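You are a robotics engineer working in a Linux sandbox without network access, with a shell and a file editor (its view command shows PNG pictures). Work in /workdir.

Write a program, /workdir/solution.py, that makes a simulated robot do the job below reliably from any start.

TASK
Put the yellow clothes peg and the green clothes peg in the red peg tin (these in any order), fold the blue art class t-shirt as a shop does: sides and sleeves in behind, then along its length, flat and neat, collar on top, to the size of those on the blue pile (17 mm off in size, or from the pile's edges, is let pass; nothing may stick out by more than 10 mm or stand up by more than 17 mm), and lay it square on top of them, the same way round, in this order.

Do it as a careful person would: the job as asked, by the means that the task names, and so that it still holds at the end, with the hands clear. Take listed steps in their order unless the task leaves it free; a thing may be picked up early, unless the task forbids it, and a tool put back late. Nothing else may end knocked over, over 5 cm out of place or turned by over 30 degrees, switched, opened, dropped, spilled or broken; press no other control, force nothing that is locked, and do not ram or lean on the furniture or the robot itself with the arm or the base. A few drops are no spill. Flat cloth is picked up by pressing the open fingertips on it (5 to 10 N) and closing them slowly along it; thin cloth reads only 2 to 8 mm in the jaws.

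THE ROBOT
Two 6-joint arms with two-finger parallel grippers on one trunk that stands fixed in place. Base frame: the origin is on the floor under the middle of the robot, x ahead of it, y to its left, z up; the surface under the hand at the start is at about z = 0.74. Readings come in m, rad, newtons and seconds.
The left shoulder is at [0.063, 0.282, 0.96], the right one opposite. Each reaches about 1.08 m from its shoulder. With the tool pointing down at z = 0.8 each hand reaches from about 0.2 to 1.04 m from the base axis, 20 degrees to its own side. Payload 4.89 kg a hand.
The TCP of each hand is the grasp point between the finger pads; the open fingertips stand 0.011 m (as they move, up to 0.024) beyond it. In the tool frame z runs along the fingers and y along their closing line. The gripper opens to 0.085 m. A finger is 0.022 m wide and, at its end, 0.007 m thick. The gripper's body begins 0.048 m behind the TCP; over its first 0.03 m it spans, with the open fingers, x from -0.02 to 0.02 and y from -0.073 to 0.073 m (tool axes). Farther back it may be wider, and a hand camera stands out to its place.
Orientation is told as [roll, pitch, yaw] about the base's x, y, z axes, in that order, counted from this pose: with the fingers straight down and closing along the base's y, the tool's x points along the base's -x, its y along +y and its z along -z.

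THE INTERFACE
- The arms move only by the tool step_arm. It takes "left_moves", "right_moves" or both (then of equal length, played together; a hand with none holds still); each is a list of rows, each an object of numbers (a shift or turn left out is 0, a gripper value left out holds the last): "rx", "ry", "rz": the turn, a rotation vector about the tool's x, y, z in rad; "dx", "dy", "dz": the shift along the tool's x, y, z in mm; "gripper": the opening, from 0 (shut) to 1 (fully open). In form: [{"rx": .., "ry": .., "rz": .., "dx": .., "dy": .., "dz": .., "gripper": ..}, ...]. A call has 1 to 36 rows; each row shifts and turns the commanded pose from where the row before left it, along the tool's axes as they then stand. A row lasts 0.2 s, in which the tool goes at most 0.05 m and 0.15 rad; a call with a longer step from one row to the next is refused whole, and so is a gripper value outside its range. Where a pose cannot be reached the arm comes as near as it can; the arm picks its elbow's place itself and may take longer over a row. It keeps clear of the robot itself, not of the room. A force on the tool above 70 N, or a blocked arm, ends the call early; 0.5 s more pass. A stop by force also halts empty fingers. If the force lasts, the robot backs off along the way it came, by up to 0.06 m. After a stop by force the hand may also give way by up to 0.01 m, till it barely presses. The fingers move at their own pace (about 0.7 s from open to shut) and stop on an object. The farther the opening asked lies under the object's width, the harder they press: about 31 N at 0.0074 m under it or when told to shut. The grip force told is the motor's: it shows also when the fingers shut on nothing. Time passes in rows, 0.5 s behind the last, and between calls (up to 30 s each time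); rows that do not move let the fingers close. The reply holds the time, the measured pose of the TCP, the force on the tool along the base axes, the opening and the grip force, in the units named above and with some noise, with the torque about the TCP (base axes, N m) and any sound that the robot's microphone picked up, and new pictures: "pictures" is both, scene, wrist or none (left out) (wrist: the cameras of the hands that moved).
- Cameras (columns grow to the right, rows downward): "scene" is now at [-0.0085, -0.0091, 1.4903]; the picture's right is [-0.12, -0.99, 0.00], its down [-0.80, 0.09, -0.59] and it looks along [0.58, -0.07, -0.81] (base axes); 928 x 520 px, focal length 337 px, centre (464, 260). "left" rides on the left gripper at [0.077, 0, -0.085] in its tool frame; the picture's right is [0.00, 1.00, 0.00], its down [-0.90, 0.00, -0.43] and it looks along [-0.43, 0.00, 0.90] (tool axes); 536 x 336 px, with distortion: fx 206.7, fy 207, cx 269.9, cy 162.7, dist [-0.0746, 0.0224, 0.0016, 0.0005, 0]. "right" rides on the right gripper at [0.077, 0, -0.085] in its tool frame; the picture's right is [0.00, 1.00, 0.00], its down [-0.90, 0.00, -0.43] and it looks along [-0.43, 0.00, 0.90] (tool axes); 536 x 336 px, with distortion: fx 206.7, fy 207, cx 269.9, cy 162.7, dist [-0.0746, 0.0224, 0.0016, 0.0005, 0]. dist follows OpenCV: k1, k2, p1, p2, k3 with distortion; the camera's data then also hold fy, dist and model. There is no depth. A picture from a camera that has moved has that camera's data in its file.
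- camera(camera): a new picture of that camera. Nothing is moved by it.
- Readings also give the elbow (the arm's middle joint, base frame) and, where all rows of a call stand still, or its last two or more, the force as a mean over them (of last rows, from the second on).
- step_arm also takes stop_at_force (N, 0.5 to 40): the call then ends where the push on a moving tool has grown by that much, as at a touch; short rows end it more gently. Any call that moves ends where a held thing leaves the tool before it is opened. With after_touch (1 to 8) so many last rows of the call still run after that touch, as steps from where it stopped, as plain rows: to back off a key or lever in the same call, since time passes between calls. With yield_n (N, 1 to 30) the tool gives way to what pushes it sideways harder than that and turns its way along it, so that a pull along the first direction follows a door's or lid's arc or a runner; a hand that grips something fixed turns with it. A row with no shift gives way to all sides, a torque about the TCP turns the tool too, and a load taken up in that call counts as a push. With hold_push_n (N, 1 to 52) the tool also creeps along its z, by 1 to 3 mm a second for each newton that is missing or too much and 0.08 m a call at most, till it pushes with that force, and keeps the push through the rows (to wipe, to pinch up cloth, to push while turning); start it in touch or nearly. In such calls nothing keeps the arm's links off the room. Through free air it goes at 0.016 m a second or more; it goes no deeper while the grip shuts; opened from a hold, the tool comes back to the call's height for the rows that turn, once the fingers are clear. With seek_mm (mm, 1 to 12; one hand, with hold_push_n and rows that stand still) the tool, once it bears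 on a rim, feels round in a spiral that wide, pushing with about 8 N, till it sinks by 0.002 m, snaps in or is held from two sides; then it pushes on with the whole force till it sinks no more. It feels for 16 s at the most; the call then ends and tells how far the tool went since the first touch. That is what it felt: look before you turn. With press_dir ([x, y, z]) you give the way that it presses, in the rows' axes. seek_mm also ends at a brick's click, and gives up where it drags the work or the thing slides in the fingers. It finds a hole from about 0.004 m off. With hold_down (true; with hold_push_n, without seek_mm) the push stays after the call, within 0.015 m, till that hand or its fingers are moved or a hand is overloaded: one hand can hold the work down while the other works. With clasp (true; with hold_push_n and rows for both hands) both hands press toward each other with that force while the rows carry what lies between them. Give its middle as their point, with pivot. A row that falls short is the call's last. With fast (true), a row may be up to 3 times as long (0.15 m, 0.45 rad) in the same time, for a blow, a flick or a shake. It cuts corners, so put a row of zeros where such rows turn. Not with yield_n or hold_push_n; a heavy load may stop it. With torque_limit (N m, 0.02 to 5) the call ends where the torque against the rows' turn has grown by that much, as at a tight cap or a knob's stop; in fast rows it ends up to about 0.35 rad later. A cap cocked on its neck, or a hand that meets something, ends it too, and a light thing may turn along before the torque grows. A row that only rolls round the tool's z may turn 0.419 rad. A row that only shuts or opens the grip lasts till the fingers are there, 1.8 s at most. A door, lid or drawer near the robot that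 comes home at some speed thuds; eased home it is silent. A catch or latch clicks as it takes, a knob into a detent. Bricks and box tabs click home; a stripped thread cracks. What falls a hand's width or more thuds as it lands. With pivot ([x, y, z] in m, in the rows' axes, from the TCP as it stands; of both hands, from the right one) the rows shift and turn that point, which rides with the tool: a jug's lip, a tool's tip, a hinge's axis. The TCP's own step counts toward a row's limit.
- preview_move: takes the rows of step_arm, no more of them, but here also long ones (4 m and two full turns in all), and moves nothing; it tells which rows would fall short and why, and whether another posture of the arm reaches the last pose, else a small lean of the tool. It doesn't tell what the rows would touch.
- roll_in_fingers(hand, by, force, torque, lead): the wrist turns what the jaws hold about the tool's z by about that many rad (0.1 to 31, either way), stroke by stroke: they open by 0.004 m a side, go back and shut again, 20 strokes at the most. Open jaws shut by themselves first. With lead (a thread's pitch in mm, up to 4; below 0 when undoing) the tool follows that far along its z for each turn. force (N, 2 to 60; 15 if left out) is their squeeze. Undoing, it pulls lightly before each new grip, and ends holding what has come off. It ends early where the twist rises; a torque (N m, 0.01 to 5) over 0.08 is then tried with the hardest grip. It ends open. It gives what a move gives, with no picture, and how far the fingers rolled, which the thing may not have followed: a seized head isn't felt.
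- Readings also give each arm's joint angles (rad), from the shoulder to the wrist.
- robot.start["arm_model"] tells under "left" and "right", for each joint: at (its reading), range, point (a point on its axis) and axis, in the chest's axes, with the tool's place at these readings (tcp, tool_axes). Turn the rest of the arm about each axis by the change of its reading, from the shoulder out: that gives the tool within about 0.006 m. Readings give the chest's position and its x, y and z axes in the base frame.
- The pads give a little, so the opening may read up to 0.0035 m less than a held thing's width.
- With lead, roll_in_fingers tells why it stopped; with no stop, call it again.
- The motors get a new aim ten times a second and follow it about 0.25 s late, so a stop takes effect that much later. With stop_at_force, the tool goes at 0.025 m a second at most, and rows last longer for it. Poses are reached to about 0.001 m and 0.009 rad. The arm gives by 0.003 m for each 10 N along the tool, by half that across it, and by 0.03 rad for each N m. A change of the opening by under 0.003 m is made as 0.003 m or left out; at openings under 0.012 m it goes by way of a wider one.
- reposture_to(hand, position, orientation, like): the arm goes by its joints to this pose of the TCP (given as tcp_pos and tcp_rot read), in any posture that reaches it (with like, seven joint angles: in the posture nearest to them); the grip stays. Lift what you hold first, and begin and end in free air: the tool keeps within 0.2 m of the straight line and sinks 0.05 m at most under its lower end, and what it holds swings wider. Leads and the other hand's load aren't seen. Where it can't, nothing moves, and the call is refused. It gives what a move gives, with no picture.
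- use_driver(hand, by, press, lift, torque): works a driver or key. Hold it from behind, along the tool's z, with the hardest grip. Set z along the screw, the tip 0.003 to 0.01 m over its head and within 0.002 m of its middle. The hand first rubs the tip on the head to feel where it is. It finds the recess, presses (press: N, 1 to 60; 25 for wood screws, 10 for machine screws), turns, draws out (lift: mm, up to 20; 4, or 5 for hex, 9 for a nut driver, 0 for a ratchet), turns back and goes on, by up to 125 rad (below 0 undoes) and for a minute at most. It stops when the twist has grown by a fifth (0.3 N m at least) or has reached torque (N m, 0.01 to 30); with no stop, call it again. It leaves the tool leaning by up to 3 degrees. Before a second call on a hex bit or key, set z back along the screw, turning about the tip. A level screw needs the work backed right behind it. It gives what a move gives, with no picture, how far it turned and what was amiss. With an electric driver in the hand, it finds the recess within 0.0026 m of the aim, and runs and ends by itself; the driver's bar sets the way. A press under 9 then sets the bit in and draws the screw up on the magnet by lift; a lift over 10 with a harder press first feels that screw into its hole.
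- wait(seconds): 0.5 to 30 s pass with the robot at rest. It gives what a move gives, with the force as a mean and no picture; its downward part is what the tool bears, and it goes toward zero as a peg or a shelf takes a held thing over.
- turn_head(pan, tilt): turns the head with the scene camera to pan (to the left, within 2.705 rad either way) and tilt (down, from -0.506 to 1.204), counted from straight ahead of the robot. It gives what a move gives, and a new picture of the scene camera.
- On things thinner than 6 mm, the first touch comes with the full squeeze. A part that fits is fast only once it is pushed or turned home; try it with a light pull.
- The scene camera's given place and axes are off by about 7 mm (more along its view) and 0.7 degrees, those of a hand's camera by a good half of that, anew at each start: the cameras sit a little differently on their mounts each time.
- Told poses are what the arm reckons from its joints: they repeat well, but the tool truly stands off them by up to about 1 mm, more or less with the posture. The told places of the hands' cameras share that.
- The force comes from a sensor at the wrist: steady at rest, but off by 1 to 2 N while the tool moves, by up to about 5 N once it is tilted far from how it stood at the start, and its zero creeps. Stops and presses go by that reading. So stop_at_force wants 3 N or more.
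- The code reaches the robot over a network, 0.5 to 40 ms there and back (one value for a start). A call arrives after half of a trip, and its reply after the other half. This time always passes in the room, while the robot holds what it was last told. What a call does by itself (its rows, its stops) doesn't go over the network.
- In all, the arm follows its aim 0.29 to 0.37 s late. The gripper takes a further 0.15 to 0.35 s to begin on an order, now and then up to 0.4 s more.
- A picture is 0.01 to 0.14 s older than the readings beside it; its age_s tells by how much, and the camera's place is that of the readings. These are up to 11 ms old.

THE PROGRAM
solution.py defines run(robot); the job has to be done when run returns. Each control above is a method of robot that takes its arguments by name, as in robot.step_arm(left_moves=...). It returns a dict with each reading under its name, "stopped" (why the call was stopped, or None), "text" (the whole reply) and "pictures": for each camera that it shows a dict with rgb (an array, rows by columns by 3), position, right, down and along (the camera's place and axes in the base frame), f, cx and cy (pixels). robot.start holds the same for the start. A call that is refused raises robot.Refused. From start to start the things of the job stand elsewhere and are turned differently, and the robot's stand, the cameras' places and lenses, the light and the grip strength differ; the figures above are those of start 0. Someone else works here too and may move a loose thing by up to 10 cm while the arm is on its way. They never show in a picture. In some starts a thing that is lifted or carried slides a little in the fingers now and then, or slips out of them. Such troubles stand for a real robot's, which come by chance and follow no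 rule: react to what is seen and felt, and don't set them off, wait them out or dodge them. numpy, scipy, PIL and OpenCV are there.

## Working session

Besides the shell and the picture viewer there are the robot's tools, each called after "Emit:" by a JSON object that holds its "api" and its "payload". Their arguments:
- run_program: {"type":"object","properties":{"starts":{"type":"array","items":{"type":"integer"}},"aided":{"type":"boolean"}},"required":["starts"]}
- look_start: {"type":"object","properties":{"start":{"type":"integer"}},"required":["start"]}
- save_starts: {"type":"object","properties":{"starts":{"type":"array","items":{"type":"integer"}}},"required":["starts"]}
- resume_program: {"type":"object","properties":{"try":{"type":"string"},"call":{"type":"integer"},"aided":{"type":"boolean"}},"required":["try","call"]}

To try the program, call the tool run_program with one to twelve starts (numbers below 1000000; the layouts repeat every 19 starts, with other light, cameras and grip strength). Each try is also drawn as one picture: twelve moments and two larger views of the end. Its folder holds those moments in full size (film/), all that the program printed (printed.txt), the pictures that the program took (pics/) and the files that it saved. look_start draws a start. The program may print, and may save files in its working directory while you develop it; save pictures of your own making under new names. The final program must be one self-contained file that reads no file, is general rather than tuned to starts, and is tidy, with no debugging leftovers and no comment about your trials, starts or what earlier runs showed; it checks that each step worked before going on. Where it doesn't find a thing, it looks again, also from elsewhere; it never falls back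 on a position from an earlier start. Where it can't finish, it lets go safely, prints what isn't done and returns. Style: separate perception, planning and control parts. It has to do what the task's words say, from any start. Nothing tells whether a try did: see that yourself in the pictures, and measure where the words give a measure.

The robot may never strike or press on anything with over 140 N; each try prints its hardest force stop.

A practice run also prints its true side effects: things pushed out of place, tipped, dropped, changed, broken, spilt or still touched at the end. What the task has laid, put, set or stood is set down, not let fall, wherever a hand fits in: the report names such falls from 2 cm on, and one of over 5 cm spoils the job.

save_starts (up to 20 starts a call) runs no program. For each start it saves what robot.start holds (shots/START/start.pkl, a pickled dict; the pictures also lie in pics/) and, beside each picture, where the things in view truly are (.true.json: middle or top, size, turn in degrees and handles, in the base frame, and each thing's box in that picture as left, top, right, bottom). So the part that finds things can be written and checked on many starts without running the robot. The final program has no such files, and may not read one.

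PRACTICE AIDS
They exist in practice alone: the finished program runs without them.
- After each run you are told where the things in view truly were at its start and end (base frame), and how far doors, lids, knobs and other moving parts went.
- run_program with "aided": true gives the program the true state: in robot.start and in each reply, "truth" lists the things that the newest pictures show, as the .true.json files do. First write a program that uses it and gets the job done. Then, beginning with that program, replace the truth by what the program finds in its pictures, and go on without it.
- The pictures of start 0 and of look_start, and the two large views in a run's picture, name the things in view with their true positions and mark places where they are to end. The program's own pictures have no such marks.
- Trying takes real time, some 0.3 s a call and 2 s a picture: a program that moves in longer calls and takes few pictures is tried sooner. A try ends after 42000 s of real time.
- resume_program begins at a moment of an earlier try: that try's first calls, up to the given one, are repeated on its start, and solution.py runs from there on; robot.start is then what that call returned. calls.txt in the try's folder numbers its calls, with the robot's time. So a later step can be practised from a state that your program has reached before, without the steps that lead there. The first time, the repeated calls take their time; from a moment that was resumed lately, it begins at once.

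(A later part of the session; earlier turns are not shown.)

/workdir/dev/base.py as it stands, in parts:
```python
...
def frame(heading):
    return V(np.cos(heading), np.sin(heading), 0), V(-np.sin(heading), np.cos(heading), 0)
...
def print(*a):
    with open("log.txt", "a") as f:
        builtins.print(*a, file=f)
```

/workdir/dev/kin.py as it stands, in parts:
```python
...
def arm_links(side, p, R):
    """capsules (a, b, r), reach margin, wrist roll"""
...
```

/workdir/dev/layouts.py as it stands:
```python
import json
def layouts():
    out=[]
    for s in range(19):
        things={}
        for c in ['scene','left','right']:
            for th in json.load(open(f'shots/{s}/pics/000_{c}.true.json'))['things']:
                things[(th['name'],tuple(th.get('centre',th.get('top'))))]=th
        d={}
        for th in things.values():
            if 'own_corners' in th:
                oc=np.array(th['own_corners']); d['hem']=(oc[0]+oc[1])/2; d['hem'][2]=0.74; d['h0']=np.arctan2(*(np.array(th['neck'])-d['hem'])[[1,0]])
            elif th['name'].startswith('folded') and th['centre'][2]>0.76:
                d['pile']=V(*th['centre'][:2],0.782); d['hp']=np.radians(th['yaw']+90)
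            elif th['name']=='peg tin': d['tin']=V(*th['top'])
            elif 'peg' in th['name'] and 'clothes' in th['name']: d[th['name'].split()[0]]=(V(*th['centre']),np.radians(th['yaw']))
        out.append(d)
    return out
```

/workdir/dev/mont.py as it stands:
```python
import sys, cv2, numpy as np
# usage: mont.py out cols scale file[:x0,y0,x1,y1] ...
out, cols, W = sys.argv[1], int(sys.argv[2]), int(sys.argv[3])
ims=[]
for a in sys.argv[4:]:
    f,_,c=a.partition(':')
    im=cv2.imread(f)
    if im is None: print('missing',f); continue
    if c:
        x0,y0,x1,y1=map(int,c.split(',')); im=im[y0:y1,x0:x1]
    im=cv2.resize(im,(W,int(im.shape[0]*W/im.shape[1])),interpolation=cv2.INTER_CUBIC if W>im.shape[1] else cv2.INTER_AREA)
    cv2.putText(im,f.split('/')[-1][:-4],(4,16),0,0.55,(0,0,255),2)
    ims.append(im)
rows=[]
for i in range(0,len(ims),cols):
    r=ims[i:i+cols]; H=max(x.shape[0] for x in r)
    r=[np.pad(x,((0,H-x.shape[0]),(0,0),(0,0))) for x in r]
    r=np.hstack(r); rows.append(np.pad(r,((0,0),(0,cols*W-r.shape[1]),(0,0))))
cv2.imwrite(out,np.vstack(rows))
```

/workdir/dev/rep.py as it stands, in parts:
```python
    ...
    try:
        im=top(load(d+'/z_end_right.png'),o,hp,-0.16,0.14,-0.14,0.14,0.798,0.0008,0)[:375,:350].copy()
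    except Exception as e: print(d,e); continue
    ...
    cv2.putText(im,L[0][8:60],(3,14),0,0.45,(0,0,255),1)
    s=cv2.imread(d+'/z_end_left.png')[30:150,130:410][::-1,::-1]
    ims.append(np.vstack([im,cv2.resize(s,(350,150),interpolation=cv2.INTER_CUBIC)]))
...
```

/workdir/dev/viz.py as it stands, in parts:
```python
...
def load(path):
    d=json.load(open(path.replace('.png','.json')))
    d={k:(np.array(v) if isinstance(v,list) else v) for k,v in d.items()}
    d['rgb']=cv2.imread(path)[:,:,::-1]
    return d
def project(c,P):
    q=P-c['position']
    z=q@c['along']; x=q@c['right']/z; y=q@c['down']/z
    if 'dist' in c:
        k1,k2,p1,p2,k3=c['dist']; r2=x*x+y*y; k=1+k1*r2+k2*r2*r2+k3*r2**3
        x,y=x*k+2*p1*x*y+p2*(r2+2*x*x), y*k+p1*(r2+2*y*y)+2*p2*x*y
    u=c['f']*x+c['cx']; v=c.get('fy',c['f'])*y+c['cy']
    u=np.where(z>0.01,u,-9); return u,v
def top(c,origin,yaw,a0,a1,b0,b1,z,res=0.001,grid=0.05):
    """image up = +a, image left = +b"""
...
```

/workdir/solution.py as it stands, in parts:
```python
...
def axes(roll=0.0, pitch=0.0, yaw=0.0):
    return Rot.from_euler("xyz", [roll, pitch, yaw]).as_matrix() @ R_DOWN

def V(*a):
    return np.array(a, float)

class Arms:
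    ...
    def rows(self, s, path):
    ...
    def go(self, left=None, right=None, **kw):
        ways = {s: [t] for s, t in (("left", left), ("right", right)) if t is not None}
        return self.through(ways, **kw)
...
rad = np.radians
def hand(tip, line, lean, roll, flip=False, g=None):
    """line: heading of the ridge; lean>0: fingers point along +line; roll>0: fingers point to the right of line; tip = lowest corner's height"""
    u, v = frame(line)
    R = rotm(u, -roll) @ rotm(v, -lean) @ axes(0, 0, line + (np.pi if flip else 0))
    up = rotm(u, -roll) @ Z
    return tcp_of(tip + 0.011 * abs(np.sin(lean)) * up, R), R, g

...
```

```bash
cd /workdir && sed -i 's/\[30:150,130:410\]/[70:220,95:445]/; s/-0.16,0.14,-0.14,0.14,0.798/-0.16,0.14,-0.14,0.14,0.803/' dev/rep.py && python3 dev/rep.py 013 text strip end && python3 dev/rep.py 013; for d in runs/013_start{135,154,173,192,211,230}; do grep -A2 "^\[pinch2" $d/log.txt | grep -o "w 0.0[0-9]*" | tr '\n' ' '; echo; done
```

```text
variant 21 {'D': 1}
TROUBLE lay2 ["right hand out of reach, approached as far as the arm can: row 15 (row 15: the arm would meet the robot's body; short by 0.004 m and 0.0 rad)"]
TROUBLE away ["right hand out of reach, approached as far as the arm can: row 1 (row 1: the arm would meet the robot's body; short by 0.02 m and 0.017 rad)"]
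REL strip corners (-204,73,27) (-201,-105,2) (220,-89,7) (203,90,1) own (-207,16,2) (-203,-34,1) (136,61,1) (134,-30,5) neck (222,-2,2) mid (24,-5,7) top 27
REL end corners (-102,156,-28) (-64,-93,2) (108,-90,14) (82,128,-26) own (86,93,-19) (96,-71,1) (-48,-5,4) (-85,138,-41) neck (71,-4,17) mid (3,12,7) top 59
   [end] t=60.7 real=1140 stop=None
variant 40 {'D': 1, 'bb': 0.052, 'at': 0.395}
TROUBLE lay2 ["right hand out of reach, approached as far as the arm can: row 15 (row 15: the arm would meet the robot's body; short by 0.005 m and 0.0 rad)"]
TROUBLE away ["right hand out of reach, approached as far as the arm can: row 1 (row 1: the arm would meet the robot's body; short by 0.02 m and 0.017 rad)"]
REL strip corners (-205,74,26) (-201,-106,5) (218,-94,8) (203,87,7) own (-207,16,2) (-205,-36,1) (136,58,1) (134,-31,5) neck (221,-5,2) mid (23,-6,7) top 26
REL end corners (-81,126,6) (-121,-92,-6) (96,-58,3) (119,91,-11) own (73,92,-23) (49,-47,1) (-115,-65,15) (-92,106,-1) neck (72,3,21) mid (-1,12,11) top 41
   [end] t=60.7 real=1146 stop=None
variant 59 {'D': 1, 'bb': 0.075, 'at': 0.385}
TROUBLE lay2 ["right hand out of reach, approached as far as the arm can: row 15 (row 15: the arm would meet the robot's body; short by 0.006 m and 0.0 rad)"]
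TROUBLE away ["right hand out of reach, approached as far as the arm can: row 1 (row 1: the arm would meet the robot's body; short by 0.022 m and 0.0 rad)"]
REL strip corners (-203,72,26) (-200,-103,2) (221,-91,10) (204,90,1) own (-204,14,2) (-201,-34,1) (135,55,1) (134,-30,5) neck (223,-1,2) mid (25,-5,8) top 26
REL end corners (-91,127,-20) (-90,-118,14) (93,-132,-21) (103,109,-17) own (100,87,-22) (93,-132,-21) (-67,-1,4) (-78,37,9) neck (51,6,6) mid (-14,1,5) top 36
   [end] t=51.7 real=1032 stop=None
variant 78 {'D': 1, 'bb': 0.06, 'at': 0.405, 'op': 0.05}
TROUBLE lay2 ["right hand out of reach, approached as far as the arm can: row 15 (row 15: the arm would meet the robot's body; short by 0.006 m and 0.0 rad)"]
TROUBLE away ["right hand out of reach, approached as far as the arm can: row 1 (row 1: the arm would meet the robot's body; short by 0.022 m and 0.0 rad)"]
REL strip corners (-205,71,27) (-203,-105,2) (219,-96,8) (203,83,1) own (-209,15,2) (-204,-35,1) (137,57,1) (133,-32,5) neck (221,-7,2) mid (24,-9,8) top 27
REL end corners (-28,161,-35) (-64,-85,11) (96,-119,-10) (114,108,-12) own (88,95,-9) (95,-100,-23) (-40,15,5) (-10,85,5) neck (92,-4,24) mid (16,12,9) top 44
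   [end] t=58.4 real=1115 stop=None
variant 97 {'D': 1, 'bb': 0.06, 'at': 0.37}
TROUBLE lay2 ["right hand out of reach, approached as far as the arm can: row 15 (row 15: the arm would meet the robot's body; short by 0.005 m and 0.0 rad)"]
TROUBLE away ["right hand out of reach, approached as far as the arm can: row 1 (row 1: the arm would meet the robot's body; short by 0.021 m and 0.0 rad)"]
REL strip corners (-203,72,28) (-202,-102,2) (219,-94,7) (203,85,1) own (-209,18,2) (-204,-32,1) (139,61,1) (134,-31,5) neck (221,-5,2) mid (23,-7,8) top 28
REL end corners (-107,114,-19) (-88,-119,0) (78,-128,-35) (100,109,-5) own (89,98,-40) (86,-94,-35) (-61,25,12) (-97,119,-16) neck (15,-1,6) mid (-6,9,7) top 43
   [end] t=59.6 real=1193 stop=None
variant 116 {'D': 1, 'bb': 0.06, 'peel': 0.4}
TROUBLE lay2 ["right hand out of reach, approached as far as the arm can: row 15 (row 15: the arm would meet the robot's body; short by 0.004 m and 0.0 rad)"]
TROUBLE away ["right hand out of reach, approached as far as the arm can: row 1 (row 1: the arm would meet the robot's body; short by 0.02 m and 0.017 rad)"]
REL strip corners (-206,75,26) (-199,-111,10) (222,-83,10) (203,88,1) own (-207,15,2) (-204,-45,2) (136,59,1) (135,-30,4) neck (221,-6,2) mid (23,-6,7) top 26
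REL end corners (-89,162,-32) (-95,-103,2) (85,-78,9) (87,103,-8) own (84,95,-14) (59,-66,1) (-32,-55,13) (-46,125,-41) neck (58,-2,20) mid (-3,11,9) top 47
   [end] t=59.0 real=1131 stop=None
variant 135 {'W': 0.172, 'extra': 0}
REL strip corners (-204,84,23) (-209,-90,3) (219,-79,12) (205,92,3) own (-206,29,2) (-209,-21,1) (127,70,1) (139,-53,5) neck (220,0,2) mid (21,0,7) top 25
REL end corners (-121,78,10) (-115,-92,11) (88,-98,4) (84,92,3) own (42,53,7) (45,-42,6) (4,24,11) (34,-20,5) neck (95,-7,1) mid (-28,-2,14) top 43
   [end] t=57.9 real=1112 stop=None
variant 154 {'W': 0.172, 'extra': 8}
REL strip corners (-207,84,3) (-207,-91,11) (217,-80,14) (210,86,8) own (-207,17,1) (-210,-25,2) (130,70,1) (139,-61,5) neck (219,-3,2) mid (21,0,7) top 24
REL end corners (-114,79,13) (-107,-85,25) (81,-97,6) (89,84,9) own (47,46,4) (48,-21,3) (16,32,12) (33,-35,20) neck (91,-5,1) mid (-27,0,15) top 49
   [end] t=60.4 real=1071 stop=None
variant 173 {'W': 0.172, 'BB': 0.043, 'extra': 8}
REL strip corners (-206,93,12) (-207,-91,11) (215,-82,6) (206,83,3) own (-207,30,2) (-209,-24,1) (128,70,1) (139,-48,6) neck (219,0,2) mid (21,2,7) top 26
REL end corners (-119,77,17) (-107,-86,27) (87,-96,5) (83,91,0) own (31,47,3) (41,-36,4) (-1,21,15) (33,-4,1) neck (94,-5,1) mid (-27,0,17) top 47
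   [end] t=53.9 real=1021 stop=None
variant 192 {'W': 0.172, 'op': 0.055, 'extra': 3, 'spread': 0.003}
REL strip corners (-206,85,15) (-207,-91,11) (214,-85,6) (210,88,6) own (-206,16,1) (-209,-24,2) (131,65,1) (138,-63,7) neck (220,0,2) mid (21,0,7) top 23
REL end corners (-128,78,13) (-117,-88,2) (76,-79,6) (68,97,4) own (0,28,1) (14,-5,1) (5,35,15) (11,-46,26) neck (73,9,5) mid (-41,4,17) top 44
   [end] t=55.2 real=993 stop=None
variant 211 {'W': 0.178, 'BB': 0.04, 'extra': 4, 'spread': 0.002}
REL strip corners (-206,85,14) (-199,-101,2) (226,-70,20) (206,84,1) own (-210,23,2) (-202,-31,2) (139,60,1) (131,-56,10) neck (221,-8,2) mid (23,-2,8) top 24
REL end corners (-123,71,13) (-116,-82,22) (94,-80,10) (65,95,5) own (38,58,1) (31,-33,4) (8,32,6) (18,-49,22) neck (86,-2,1) mid (-36,-2,16) top 50
   [end] t=60.1 real=1069 stop=None
variant 230 {'W': 0.172, 'BB': 0.03, 'extra': 0, 'lean': (33, 33)}
REL strip corners (-206,85,16) (-206,-89,2) (216,-82,4) (216,81,13) own (-206,12,2) (-207,-19,2) (132,72,1) (137,-42,5) neck (221,3,2) mid (23,1,7) top 23
REL end corners (-136,70,10) (-107,-82,20) (78,-94,6) (69,88,1) own (8,25,4) (25,-14,4) (-1,35,15) (23,-43,24) neck (81,-4,2) mid (-37,0,18) top 50
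   [end] t=59.5 real=1151 stop=None
w 0.0066 w 0.007 
w 0.008 w 0.007 
w 0.0055 w 0.0055 
w 0.0075 w 0.006 
w 0.0065 w 0.0047 
w 0.006 w 0.0036 
```

View /workdir/view/a.png

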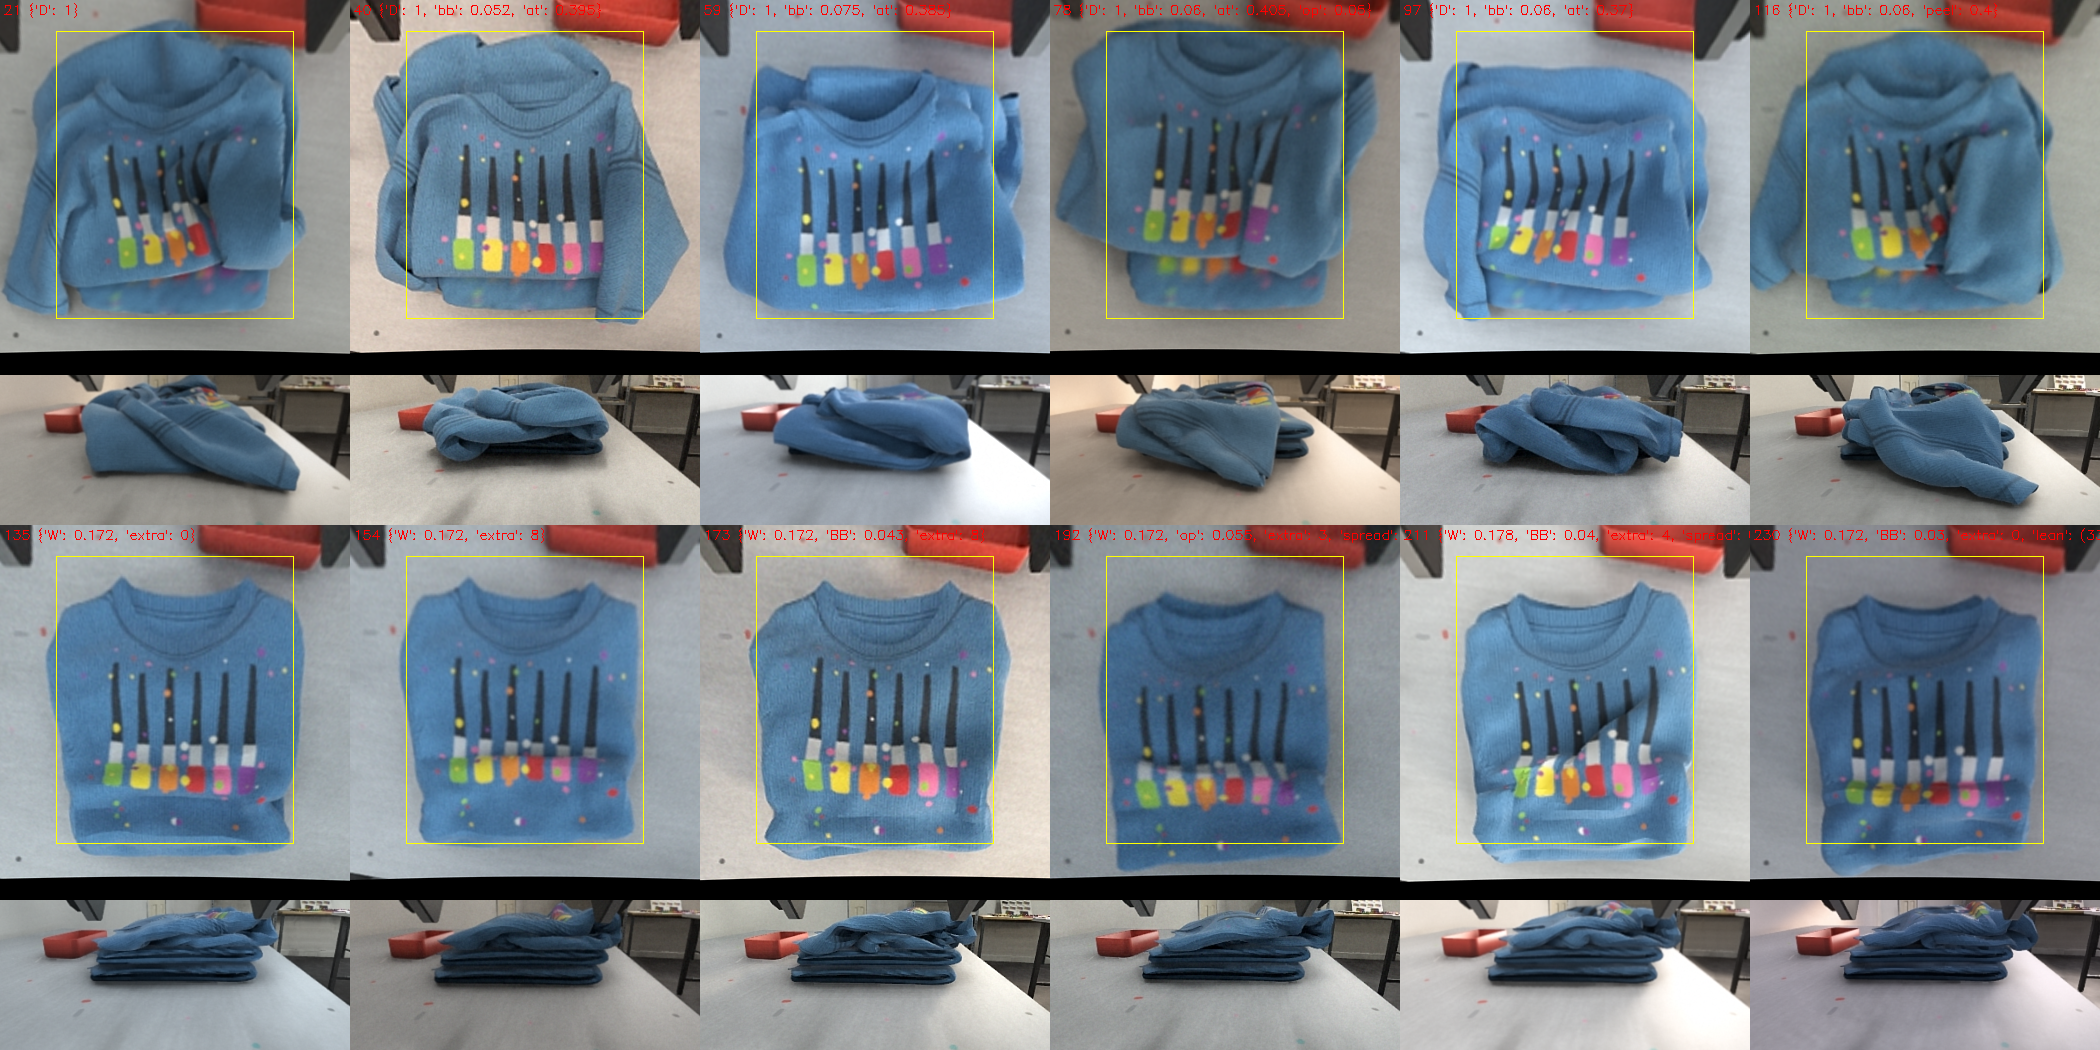

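```bash
cd /workdir && cat > /tmp/s.py <<'E'
import sys; sys.path.insert(0,'dev')
from viz import *
ims=[]
for s in (135,154,192):
    row=[]
    for c in ('left','right'):
        im=top(load(f'runs/013_start{s}/z_away_{c}.png'),(0.62,0.07),np.radians(55),-0.25,0.26,-0.12,0.12,0.75,0.0007,0)
        g=im.astype(float); im=np.clip((g-g.mean())*1.8+128,0,255).astype(np.uint8)
        row.append(im[:725,:340])
    ims+=row
cv2.imwrite('view/a.png',np.hstack(ims))
E
python3 /tmp/s.py
```

```text
(no output)
```

View /workdir/view/a.png

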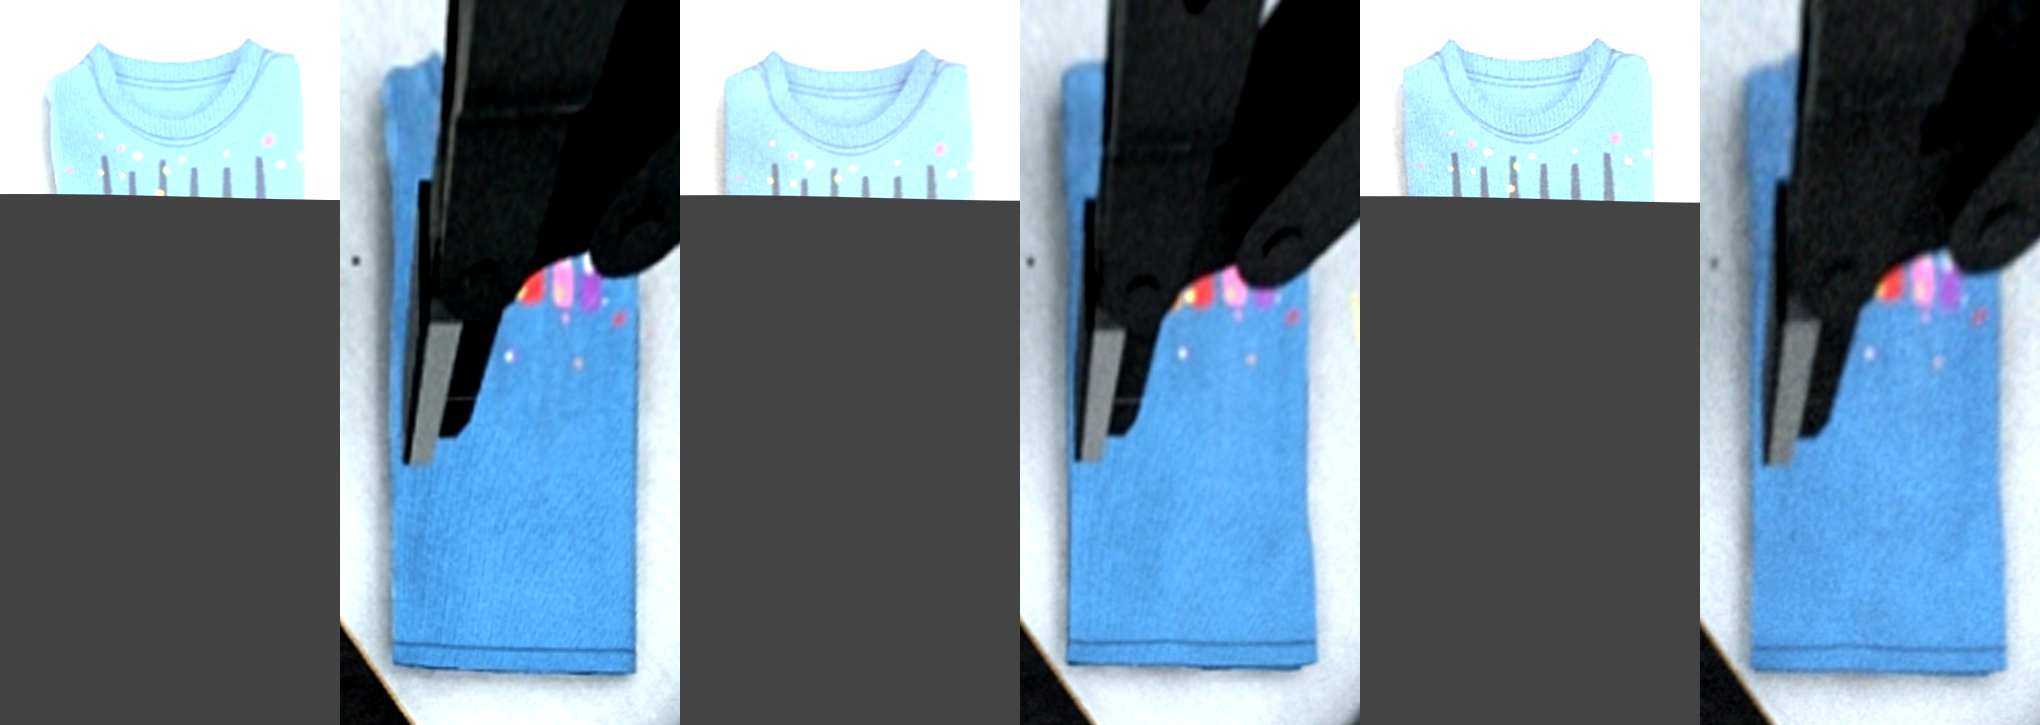

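```bash
cd /workdir && cat > dev/e11.py <<'E'

def run(robot):
    import re, pickle
    A=Arms(robot); rng=np.random.default_rng(0); out=[]
    A.go(left=(V(0.55,0.65,1.05),axes(),None), right=(V(0.65,-0.25,0.9),axes(),None), step=0.05)
    for i in range(150):
        fam=i%3
        if fam==0:
            h=rad(rng.uniform(-15,16)); tip=V(0.27,rng.uniform(-0.55,-0.2),0.795); f=lambda t: hand(t,h+np.pi/2,rad(28),ro); ro=rad(rng.uniform(10,60))
        elif fam==1:
            h=rad(rng.uniform(20,90)); tip=V(0.2,rng.uniform(-0.25,0.1),0.77); ro=rad(rng.uniform(30,60)); f=lambda t: hand(t,h,0,ro)
        else:
            h=rad(rng.uniform(-90,90)); tip=V(0.15,rng.uniform(-0.55,0.0),rng.uniform(0.76,1.0)); f=lambda t: hand(t,h,0,0)
        a=f(tip+V(0.4,0,0)); b=f(tip)
        path=[a]+[(a[0]+(b[0]-a[0])*k/35,a[1],None) for k in range(1,36)]
        r=robot.preview_move(right_moves=A.rows("right",path))
        out.append((fam,a,b,r["text"]))
    pickle.dump(out,open("probe.pkl","wb"))
E
cat dev/{base,kin,e11}.py > solution.py; python3 -c "import solution"
```

```text
(no output)
```

Emit:
{"api": "run_program", "payload": {"starts": [9], "aided": true}}

```text
start 9: the program ran to its end; ended at 6 s after 151 calls; force stops 0; side effects: none; picture: runs/014_start9/film.png
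truly, at the start (base frame, m): yellow clothes peg middle [0.636, 0.382, 0.748], turned 61.0 degrees; peg tin top [0.91, -0.295, 0.744], turned -90.0 degrees; green clothes peg middle [0.815, 0.398, 0.748], turned -35.0 degrees; blue art class t-shirt middle [0.852, 0.112, 0.742], its own corners (two of the hem, then the upper outer ends) [[0.615, 0.27, 0.742], [0.627, -0.063, 0.742], [0.976, -0.136, 0.743], [0.957, 0.369, 0.743]], the middle of its top edge [1.055, 0.12, 0.742], 100% lying open; folded blue t-shirt middle [0.68, -0.21, 0.771], turned -82.0 degrees; folded blue t-shirt middle [0.691, -0.199, 0.75], turned -85.0 degrees
truly, at the end (base frame, m): yellow clothes peg middle [0.636, 0.382, 0.748], turned 61.0 degrees; peg tin top [0.91, -0.295, 0.744], turned -90.0 degrees; green clothes peg middle [0.815, 0.398, 0.748], turned -35.0 degrees; blue art class t-shirt middle [0.852, 0.112, 0.742], its own corners (two of the hem, then the upper outer ends) [[0.615, 0.27, 0.742], [0.627, -0.063, 0.742], [0.976, -0.136, 0.743], [0.957, 0.369, 0.743]], the middle of its top edge [1.055, 0.12, 0.742], 100% lying open; folded blue t-shirt middle [0.68, -0.21, 0.771], turned -82.0 degrees; folded blue t-shirt middle [0.691, -0.199, 0.75], turned -85.0 degrees; red peg tin middle [0.91, -0.295, 0.757], turned -90.0 degrees
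```

```bash
cd /workdir && cat > /tmp/p.py <<'E'
exec(open('dev/base.py').read().split('import builtins')[0]); exec(open('dev/kin.py').read())
import pickle,re
O=pickle.load(open('runs/014_start9/probe.pkl','rb'))
print(O[0][3][:600])
pts=[]
for fam,a,b,t in O:
    m=re.search(r'row (\d+): ([^;]*); short by ([\d.]+)',t)
    if not m: print(fam,'ok'); continue
    k=int(m.group(1))-1; 
    if k==0: continue
    p=a[0]+(b[0]-a[0])*k/35+V(float(m.group(3)),0,0)
    pts.append((fam,p,a[1],m.group(2)))
pickle.dump(pts,open('/tmp/pts.pkl','wb'))
for fam in range(3):
  for f,p,R,why in sorted([x for x in pts if x[0]==fam],key=lambda x:x[1][1])[::2]:
    caps=arm_links('right',p,R)[0]; K0=caps[4][0]; K=caps[4][1]; W=caps[6][0]
    print(f,p.round(3),'K0',K0.round(3),'K',K.round(3),'W',W.round(3),why[-22:])
E
python3 /tmp/p.py
```

```text
right hand would fall short: row 36 (row 36: joint 6 at its end (1 is at the shoulder); short by 0.013 m and 0.0 rad; another posture of the arm reaches the last pose)
2 ok
2 ok
2 ok
2 ok
2 ok
2 ok
2 ok
2 ok
2 ok
2 ok
2 ok
2 ok
2 ok
2 ok
2 ok
2 ok
2 ok
2 ok
0 [ 0.429 -0.533  0.818] K0 [ 0.162 -0.646  1.036] K [ 0.293 -0.578  1.036] W [ 0.328 -0.672  1.015] (1 is at the shoulder)
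0 [ 0.373 -0.508  0.817] K0 [ 0.084 -0.559  1.033] K [ 0.226 -0.521  1.033] W [ 0.239 -0.62   1.012] (1 is at the shoulder)
0 [ 0.414 -0.494  0.816] K0 [ 0.12  -0.588  1.022] K [ 0.255 -0.528  1.022] W [ 0.283 -0.624  1.003] (1 is at the shoulder)
0 [ 0.33  -0.484  0.82 ] K0 [ 0.125 -0.589  1.068] K [ 0.258 -0.526  1.068] W [ 0.294 -0.618  1.042] (1 is at the shoulder)
0 [ 0.546 -0.474  0.811] K0 [ 0.241 -0.651  0.968] K [ 0.352 -0.555  0.968] W [ 0.405 -0.641  0.955] (1 is at the shoulder)
0 [ 0.448 -0.467  0.814] K0 [ 0.133 -0.58   0.992] K [ 0.262 -0.51   0.992] W [ 0.296 -0.605  0.977] (1 is at the shoulder)
0 [ 0.344 -0.453  0.82 ] K0 [ 0.135 -0.576  1.064] K [ 0.262 -0.502  1.064] W [ 0.305 -0.592  1.038] (1 is at the shoulder)
0 [ 0.343 -0.413  0.821] K0 [ 0.114 -0.524  1.058] K [ 0.236 -0.442  1.058] W [ 0.285 -0.531  1.048]  meet the robot's body
0 [ 0.478 -0.4    0.81 ] K0 [ 0.153 -0.561  0.951] K [ 0.269 -0.471  0.951] W [ 0.317 -0.561  0.94 ] (1 is at the shoulder)
0 [ 0.349 -0.395  0.82 ] K0 [ 0.117 -0.527  1.052] K [ 0.239 -0.443  1.052] W [ 0.287 -0.531  1.035]  meet the robot's body
0 [ 0.361 -0.388  0.82 ] K0 [ 0.129 -0.525  1.049] K [ 0.243 -0.432  1.049] W [ 0.299 -0.517  1.04 ]  meet the robot's body
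0 [ 0.49  -0.376  0.812] K0 [ 0.157 -0.531  0.926] K [ 0.259 -0.424  0.926] W [ 0.315 -0.5    0.963]  meet the robot's body
0 [ 0.478 -0.358  0.813] K0 [ 0.165 -0.532  0.948] K [ 0.263 -0.423  0.948] W [ 0.325 -0.5    0.972]  meet the robot's body
0 [ 0.426 -0.357  0.82 ] K0 [ 0.164 -0.512  1.011] K [ 0.251 -0.394  1.011] W [ 0.323 -0.46   1.037]  meet the robot's body
0 [ 0.493 -0.351  0.814] K0 [ 0.171 -0.511  0.913] K [ 0.253 -0.389  0.913] W [ 0.31  -0.443  0.978]  meet the robot's body
0 [ 0.474 -0.326  0.812] K0 [ 0.169 -0.527  0.94 ] K [ 0.263 -0.413  0.94 ] W [ 0.329 -0.489  0.957]  meet the robot's body
0 [ 0.447 -0.305  0.819] K0 [ 0.192 -0.494  0.986] K [ 0.253 -0.36   0.986] W [ 0.331 -0.408  1.03 ]  meet the robot's body
0 [ 0.423 -0.291  0.817] K0 [ 0.176 -0.506  0.995] K [ 0.253 -0.381  0.995] W [ 0.331 -0.445  1.008]  meet the robot's body
0 [ 0.512 -0.277  0.808] K0 [ 0.208 -0.501  0.842] K [ 0.269 -0.368  0.842] W [ 0.315 -0.405  0.924]  meet the robot's body
0 [ 0.327 -0.277  0.821] K0 [ 0.166 -0.486  1.052] K [ 0.23  -0.353  1.052] W [ 0.317 -0.406  1.049]  meet the robot's body
0 [ 0.466 -0.273  0.812] K0 [ 0.183 -0.505  0.93 ] K [ 0.256 -0.377  0.93 ] W [ 0.33  -0.438  0.964]  meet the robot's body
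0 [ 0.401 -0.265  0.821] K0 [ 0.189 -0.475  1.01 ] K [ 0.234 -0.335  1.01 ] W [ 0.322 -0.373  1.046]  meet the robot's body
0 [ 0.501 -0.25   0.809] K0 [ 0.215 -0.484  0.851] K [ 0.26  -0.344  0.851] W [ 0.308 -0.373  0.936]  meet the robot's body
0 [ 0.441 -0.227  0.817] K0 [ 0.201 -0.463  0.942] K [ 0.231 -0.319  0.942] W [ 0.306 -0.347  1.006]  meet the robot's body
0 [ 0.473 -0.22   0.812] K0 [ 0.214 -0.464  0.884] K [ 0.242 -0.32   0.884] W [ 0.3   -0.343  0.965]  meet the robot's body
1 [ 0.43  -0.235  0.785] K0 [ 0.235 -0.364  0.861] K [ 0.18  -0.227  0.861] W [ 0.227 -0.199  0.947]  meet the robot's body
1 [ 0.265 -0.208  0.782] K0 [ 0.17  -0.252  0.916] K [ 0.042 -0.179  0.916] W [ 0.077 -0.083  0.915]  meet the robot's body
1 [ 0.245 -0.179  0.788] K0 [ 0.201 -0.226  0.987] K [ 0.078 -0.146  0.987] W [ 0.122 -0.054  0.983]  meet the robot's body
1 [ 0.257 -0.166  0.783] K0 [ 0.196 -0.175  0.951] K [ 0.065 -0.109  0.951] W [ 0.093 -0.016  0.921]  meet the robot's body
1 [ 0.248 -0.141  0.783] K0 [ 0.211 -0.132  0.969] K [ 0.078 -0.069  0.969] W [0.104 0.021 0.93 ]  meet the robot's body
1 [ 0.229 -0.124  0.785] K0 [ 0.232 -0.097  0.994] K [ 0.1   -0.033  0.994] W [0.128 0.054 0.948]  meet the robot's body
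1 [ 0.263 -0.117  0.788] K0 [ 0.196 -0.218  0.962] K [ 0.069 -0.142  0.962] W [ 0.108 -0.052  0.989]  meet the robot's body
1 [ 0.222 -0.103  0.79 ] K0 [ 0.232 -0.153  1.023] K [ 0.105 -0.079  1.023] W [0.148 0.013 1.013]  meet the robot's body
1 [ 0.252 -0.092  0.787] K0 [ 0.219 -0.118  0.986] K [ 0.087 -0.054  0.986] W [0.117 0.041 0.968]  meet the robot's body
1 [ 0.453 -0.081  0.783] K0 [ 0.301 -0.217  0.849] K [ 0.201 -0.109  0.849] W [ 0.237 -0.058  0.93 ]  meet the robot's body
1 [ 0.467 -0.074  0.782] K0 [ 0.315 -0.182  0.838] K [ 0.211 -0.078  0.838] W [ 0.247 -0.022  0.914]  meet the robot's body
1 [ 0.262 -0.051  0.789] K0 [ 0.206 -0.17   0.967] K [ 0.076 -0.102  0.967] W [ 0.11  -0.012  0.999]  meet the robot's body
1 [ 0.244 -0.039  0.788] K0 [ 0.229 -0.078  1.003] K [ 0.095 -0.017  1.003] W [0.126 0.079 0.99 ]  meet the robot's body
1 [ 0.235 -0.027  0.782] K0 [0.239 0.031 0.979] K [0.101 0.082 0.979] W [0.116 0.162 0.918]  meet the robot's body
1 [ 0.259 -0.02   0.782] K0 [ 0.211 -0.011  0.957] K [0.072 0.036 0.957] W [0.086 0.127 0.914]  meet the robot's body
1 [0.23  0.001 0.786] K0 [0.25  0.034 1.003] K [0.112 0.087 1.003] W [0.134 0.175 0.956]  meet the robot's body
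1 [0.208 0.013 0.791] K0 [ 0.258 -0.019  1.037] K [0.124 0.043 1.037] W [0.159 0.136 1.016]  meet the robot's body
1 [0.257 0.019 0.785] K0 [0.223 0.009 0.978] K [0.084 0.058 0.978] W [0.103 0.153 0.949]  meet the robot's body
1 [0.241 0.027 0.786] K0 [0.242 0.046 0.998] K [0.104 0.096 0.998] W [0.123 0.187 0.956]  meet the robot's body
1 [0.273 0.045 0.782] K0 [ 0.191 -0.018  0.918] K [0.05  0.023 0.918] W [0.062 0.125 0.915]  meet the robot's body
1 [0.261 0.054 0.787] K0 [0.225 0.005 0.981] K [0.086 0.054 0.981] W [0.107 0.153 0.974]  meet the robot's body
1 [0.242 0.066 0.79 ] K0 [0.243 0.005 1.014] K [0.106 0.059 1.014] W [0.134 0.157 1.011]  meet the robot's body
1 [0.256 0.074 0.79 ] K0 [ 0.227 -0.035  0.985] K [0.09  0.019 0.985] W [0.116 0.115 1.008]  meet the robot's body
1 [0.261 0.077 0.789] K0 [ 0.219 -0.032  0.971] K [0.082 0.019 0.971] W [0.105 0.115 0.995]  meet the robot's body
1 [0.351 0.093 0.788] K0 [0.346 0.072 1.008] K [0.217 0.143 1.008] W [0.255 0.235 0.986] uld meet the other arm
2 [ 0.251 -0.547  0.862] K0 [ 0.079 -0.506  1.104] K [ 0.216 -0.454  1.104] W [ 0.251 -0.547  1.124]  meet the robot's body
2 [ 0.226 -0.543  0.955] K0 [ 0.06  -0.479  1.197] K [ 0.203 -0.446  1.197] W [ 0.226 -0.543  1.217]  meet the robot's body
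2 [ 0.25  -0.504  0.869] K0 [ 0.074 -0.479  1.111] K [ 0.207 -0.415  1.111] W [ 0.25  -0.504  1.131]  meet the robot's body
2 [ 0.25  -0.487  0.959] K0 [ 0.073 -0.471  1.201] K [ 0.202 -0.399  1.201] W [ 0.25  -0.487  1.221]  meet the robot's body
2 [ 0.321 -0.441  0.806] K0 [ 0.154 -0.503  1.048] K [ 0.239 -0.383  1.048] W [ 0.321 -0.441  1.068]  meet the robot's body
2 [ 0.274 -0.425  0.971] K0 [ 0.103 -0.473  1.213] K [ 0.198 -0.361  1.213] W [ 0.274 -0.425  1.233]  meet the robot's body
2 [ 0.294 -0.408  0.842] K0 [ 0.132 -0.48   1.084] K [ 0.209 -0.355  1.084] W [ 0.294 -0.408  1.104]  meet the robot's body
2 [ 0.245 -0.364  0.878] K0 [ 0.09 -0.45  1.12] K [ 0.156 -0.319  1.12 ] W [ 0.245 -0.364  1.14 ]  meet the robot's body
2 [ 0.313 -0.349  0.803] K0 [ 0.178 -0.465  1.045] K [ 0.216 -0.323  1.045] W [ 0.313 -0.349  1.065]  meet the robot's body
2 [ 0.254 -0.34   0.862] K0 [ 0.115 -0.451  1.104] K [ 0.159 -0.31   1.104] W [ 0.254 -0.34   1.124]  meet the robot's body
2 [ 0.313 -0.326  0.784] K0 [ 0.19  -0.455  1.026] K [ 0.214 -0.31   1.026] W [ 0.313 -0.326  1.046]  meet the robot's body
2 [ 0.211 -0.317  1.019] K0 [ 0.081 -0.438  1.261] K [ 0.114 -0.295  1.261] W [ 0.211 -0.317  1.281]  meet the robot's body
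2 [ 0.179 -0.306  1.007] K0 [ 0.053 -0.432  1.249] K [ 0.081 -0.288  1.249] W [ 0.179 -0.306  1.269]  meet the robot's body
2 [ 0.198 -0.269  0.867] K0 [ 0.116 -0.427  1.109] K [ 0.099 -0.281  1.109] W [ 0.198 -0.269  1.129]  meet the robot's body
2 [ 0.19  -0.242  0.853] K0 [ 0.136 -0.411  1.095] K [ 0.094 -0.27   1.095] W [ 0.19  -0.242  1.115]  meet the robot's body
2 [ 0.209 -0.068  0.798] K0 [ 0.247 -0.242  1.04 ] K [ 0.14  -0.141  1.04 ] W [ 0.209 -0.068  1.06 ]  meet the robot's body
```

```bash
cd /workdir && cat > /tmp/c.py <<'E'
import sys,glob,json; sys.path.insert(0,'dev')
from viz import *
exec(open('dev/base.py').read().split('import builtins')[0]); exec(open('dev/layouts.py').read())
L=layouts(); S={}
def add(k,c,P,wb):
    u,v=project(c,np.array(P)); ok=(u>2)&(v>2)&(u<c['rgb'].shape[1]-3)&(v<(c['rgb'].shape[0]-3 if 'dist' not in c else 190))
    if ok.sum()<1: return
    px=c['rgb'][v[ok].round().astype(int),u[ok].round().astype(int)].astype(float)
    S.setdefault(k,[]).append(np.median(px,0))
def blob(k,c,box,f):
    x0,y0,x1,y1=box; px=c['rgb'][y0:y1,x0:x1].reshape(-1,3).astype(float)
    if len(px)<30: return
    s=f(px); S.setdefault(k,[]).append(np.median(px[s>=np.percentile(s,88)],0))
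for d in sorted(glob.glob('shots/*')):
    l=L[int(d.split('/')[1])%19]; u,v=frame(l['h0'])
    for cam in ('scene','left','right'):
        c=load(f'{d}/pics/000_{cam}.png')
        add('shirt',c,[l['hem']+a*u+b*v for a in (0.04,0.1,0.16) for b in (-.1,0,.1)],0)
        add('table',c,[l['hem']+a*u+b*v for a,b in ((0.5,0.1),(0.5,-0.1),(0.5,0),(0.05,0.2),(0.1,0.2),(0.48,0.2),(0.48,-0.2))],0)
        for t in json.load(open(f'{d}/pics/000_{cam}.true.json'))['things']:
            if 'box' not in t: continue
            if t['name'].startswith('yellow'): blob('yellow',c,t['box'],lambda p:np.minimum(p[:,0],p[:,1])-p[:,2])
            if t['name'].startswith('green'): blob('green',c,t['box'],lambda p:p[:,1]-p[:,2])
            if t['name'].startswith('red'): blob('red',c,t['box'],lambda p:p[:,0]-p[:,1])
for k,x in S.items():
    x=np.array(x); h=cv2.cvtColor((x[None]/255).astype(np.float32),cv2.COLOR_RGB2HSV)[0]
    print(k,len(x),'H',np.percentile(h[:,0],[0,5,50,95,100]).round(),'S',np.percentile(h[:,1],[0,5,50,95,100]).round(2),'V',np.percentile(h[:,2],[0,5,50,95,100]).round(2))
E
python3 /tmp/c.py; python3 dev/mont.py view/a.png 4 464 shots/{1,3,5,7,8,9,12,15,16,18,40,135}/pics/000_scene.png
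```

```text
shirt 126 H [201. 204. 208. 210. 213.] S [0.35 0.39 0.46 0.52 0.55] V [0.44 0.51 0.64 0.84 0.93]
table 122 H [  0.  10.  57. 231. 351.] S [0.   0.01 0.05 0.13 0.35] V [0.5  0.55 0.67 0.87 1.  ]
yellow 116 H [ 43.  47.  51.  58. 180.] S [0.03 0.52 0.7  0.77 0.81] V [0.11 0.6  0.83 1.   1.  ]
green 119 H [74. 76. 83. 89. 92.] S [0.43 0.48 0.57 0.64 0.65] V [0.43 0.52 0.66 0.84 0.98]
red 62 H [ 0.  3.  4.  6. 32.] S [0.14 0.63 0.7  0.75 0.79] V [0.48 0.53 0.68 0.87 0.91]
```

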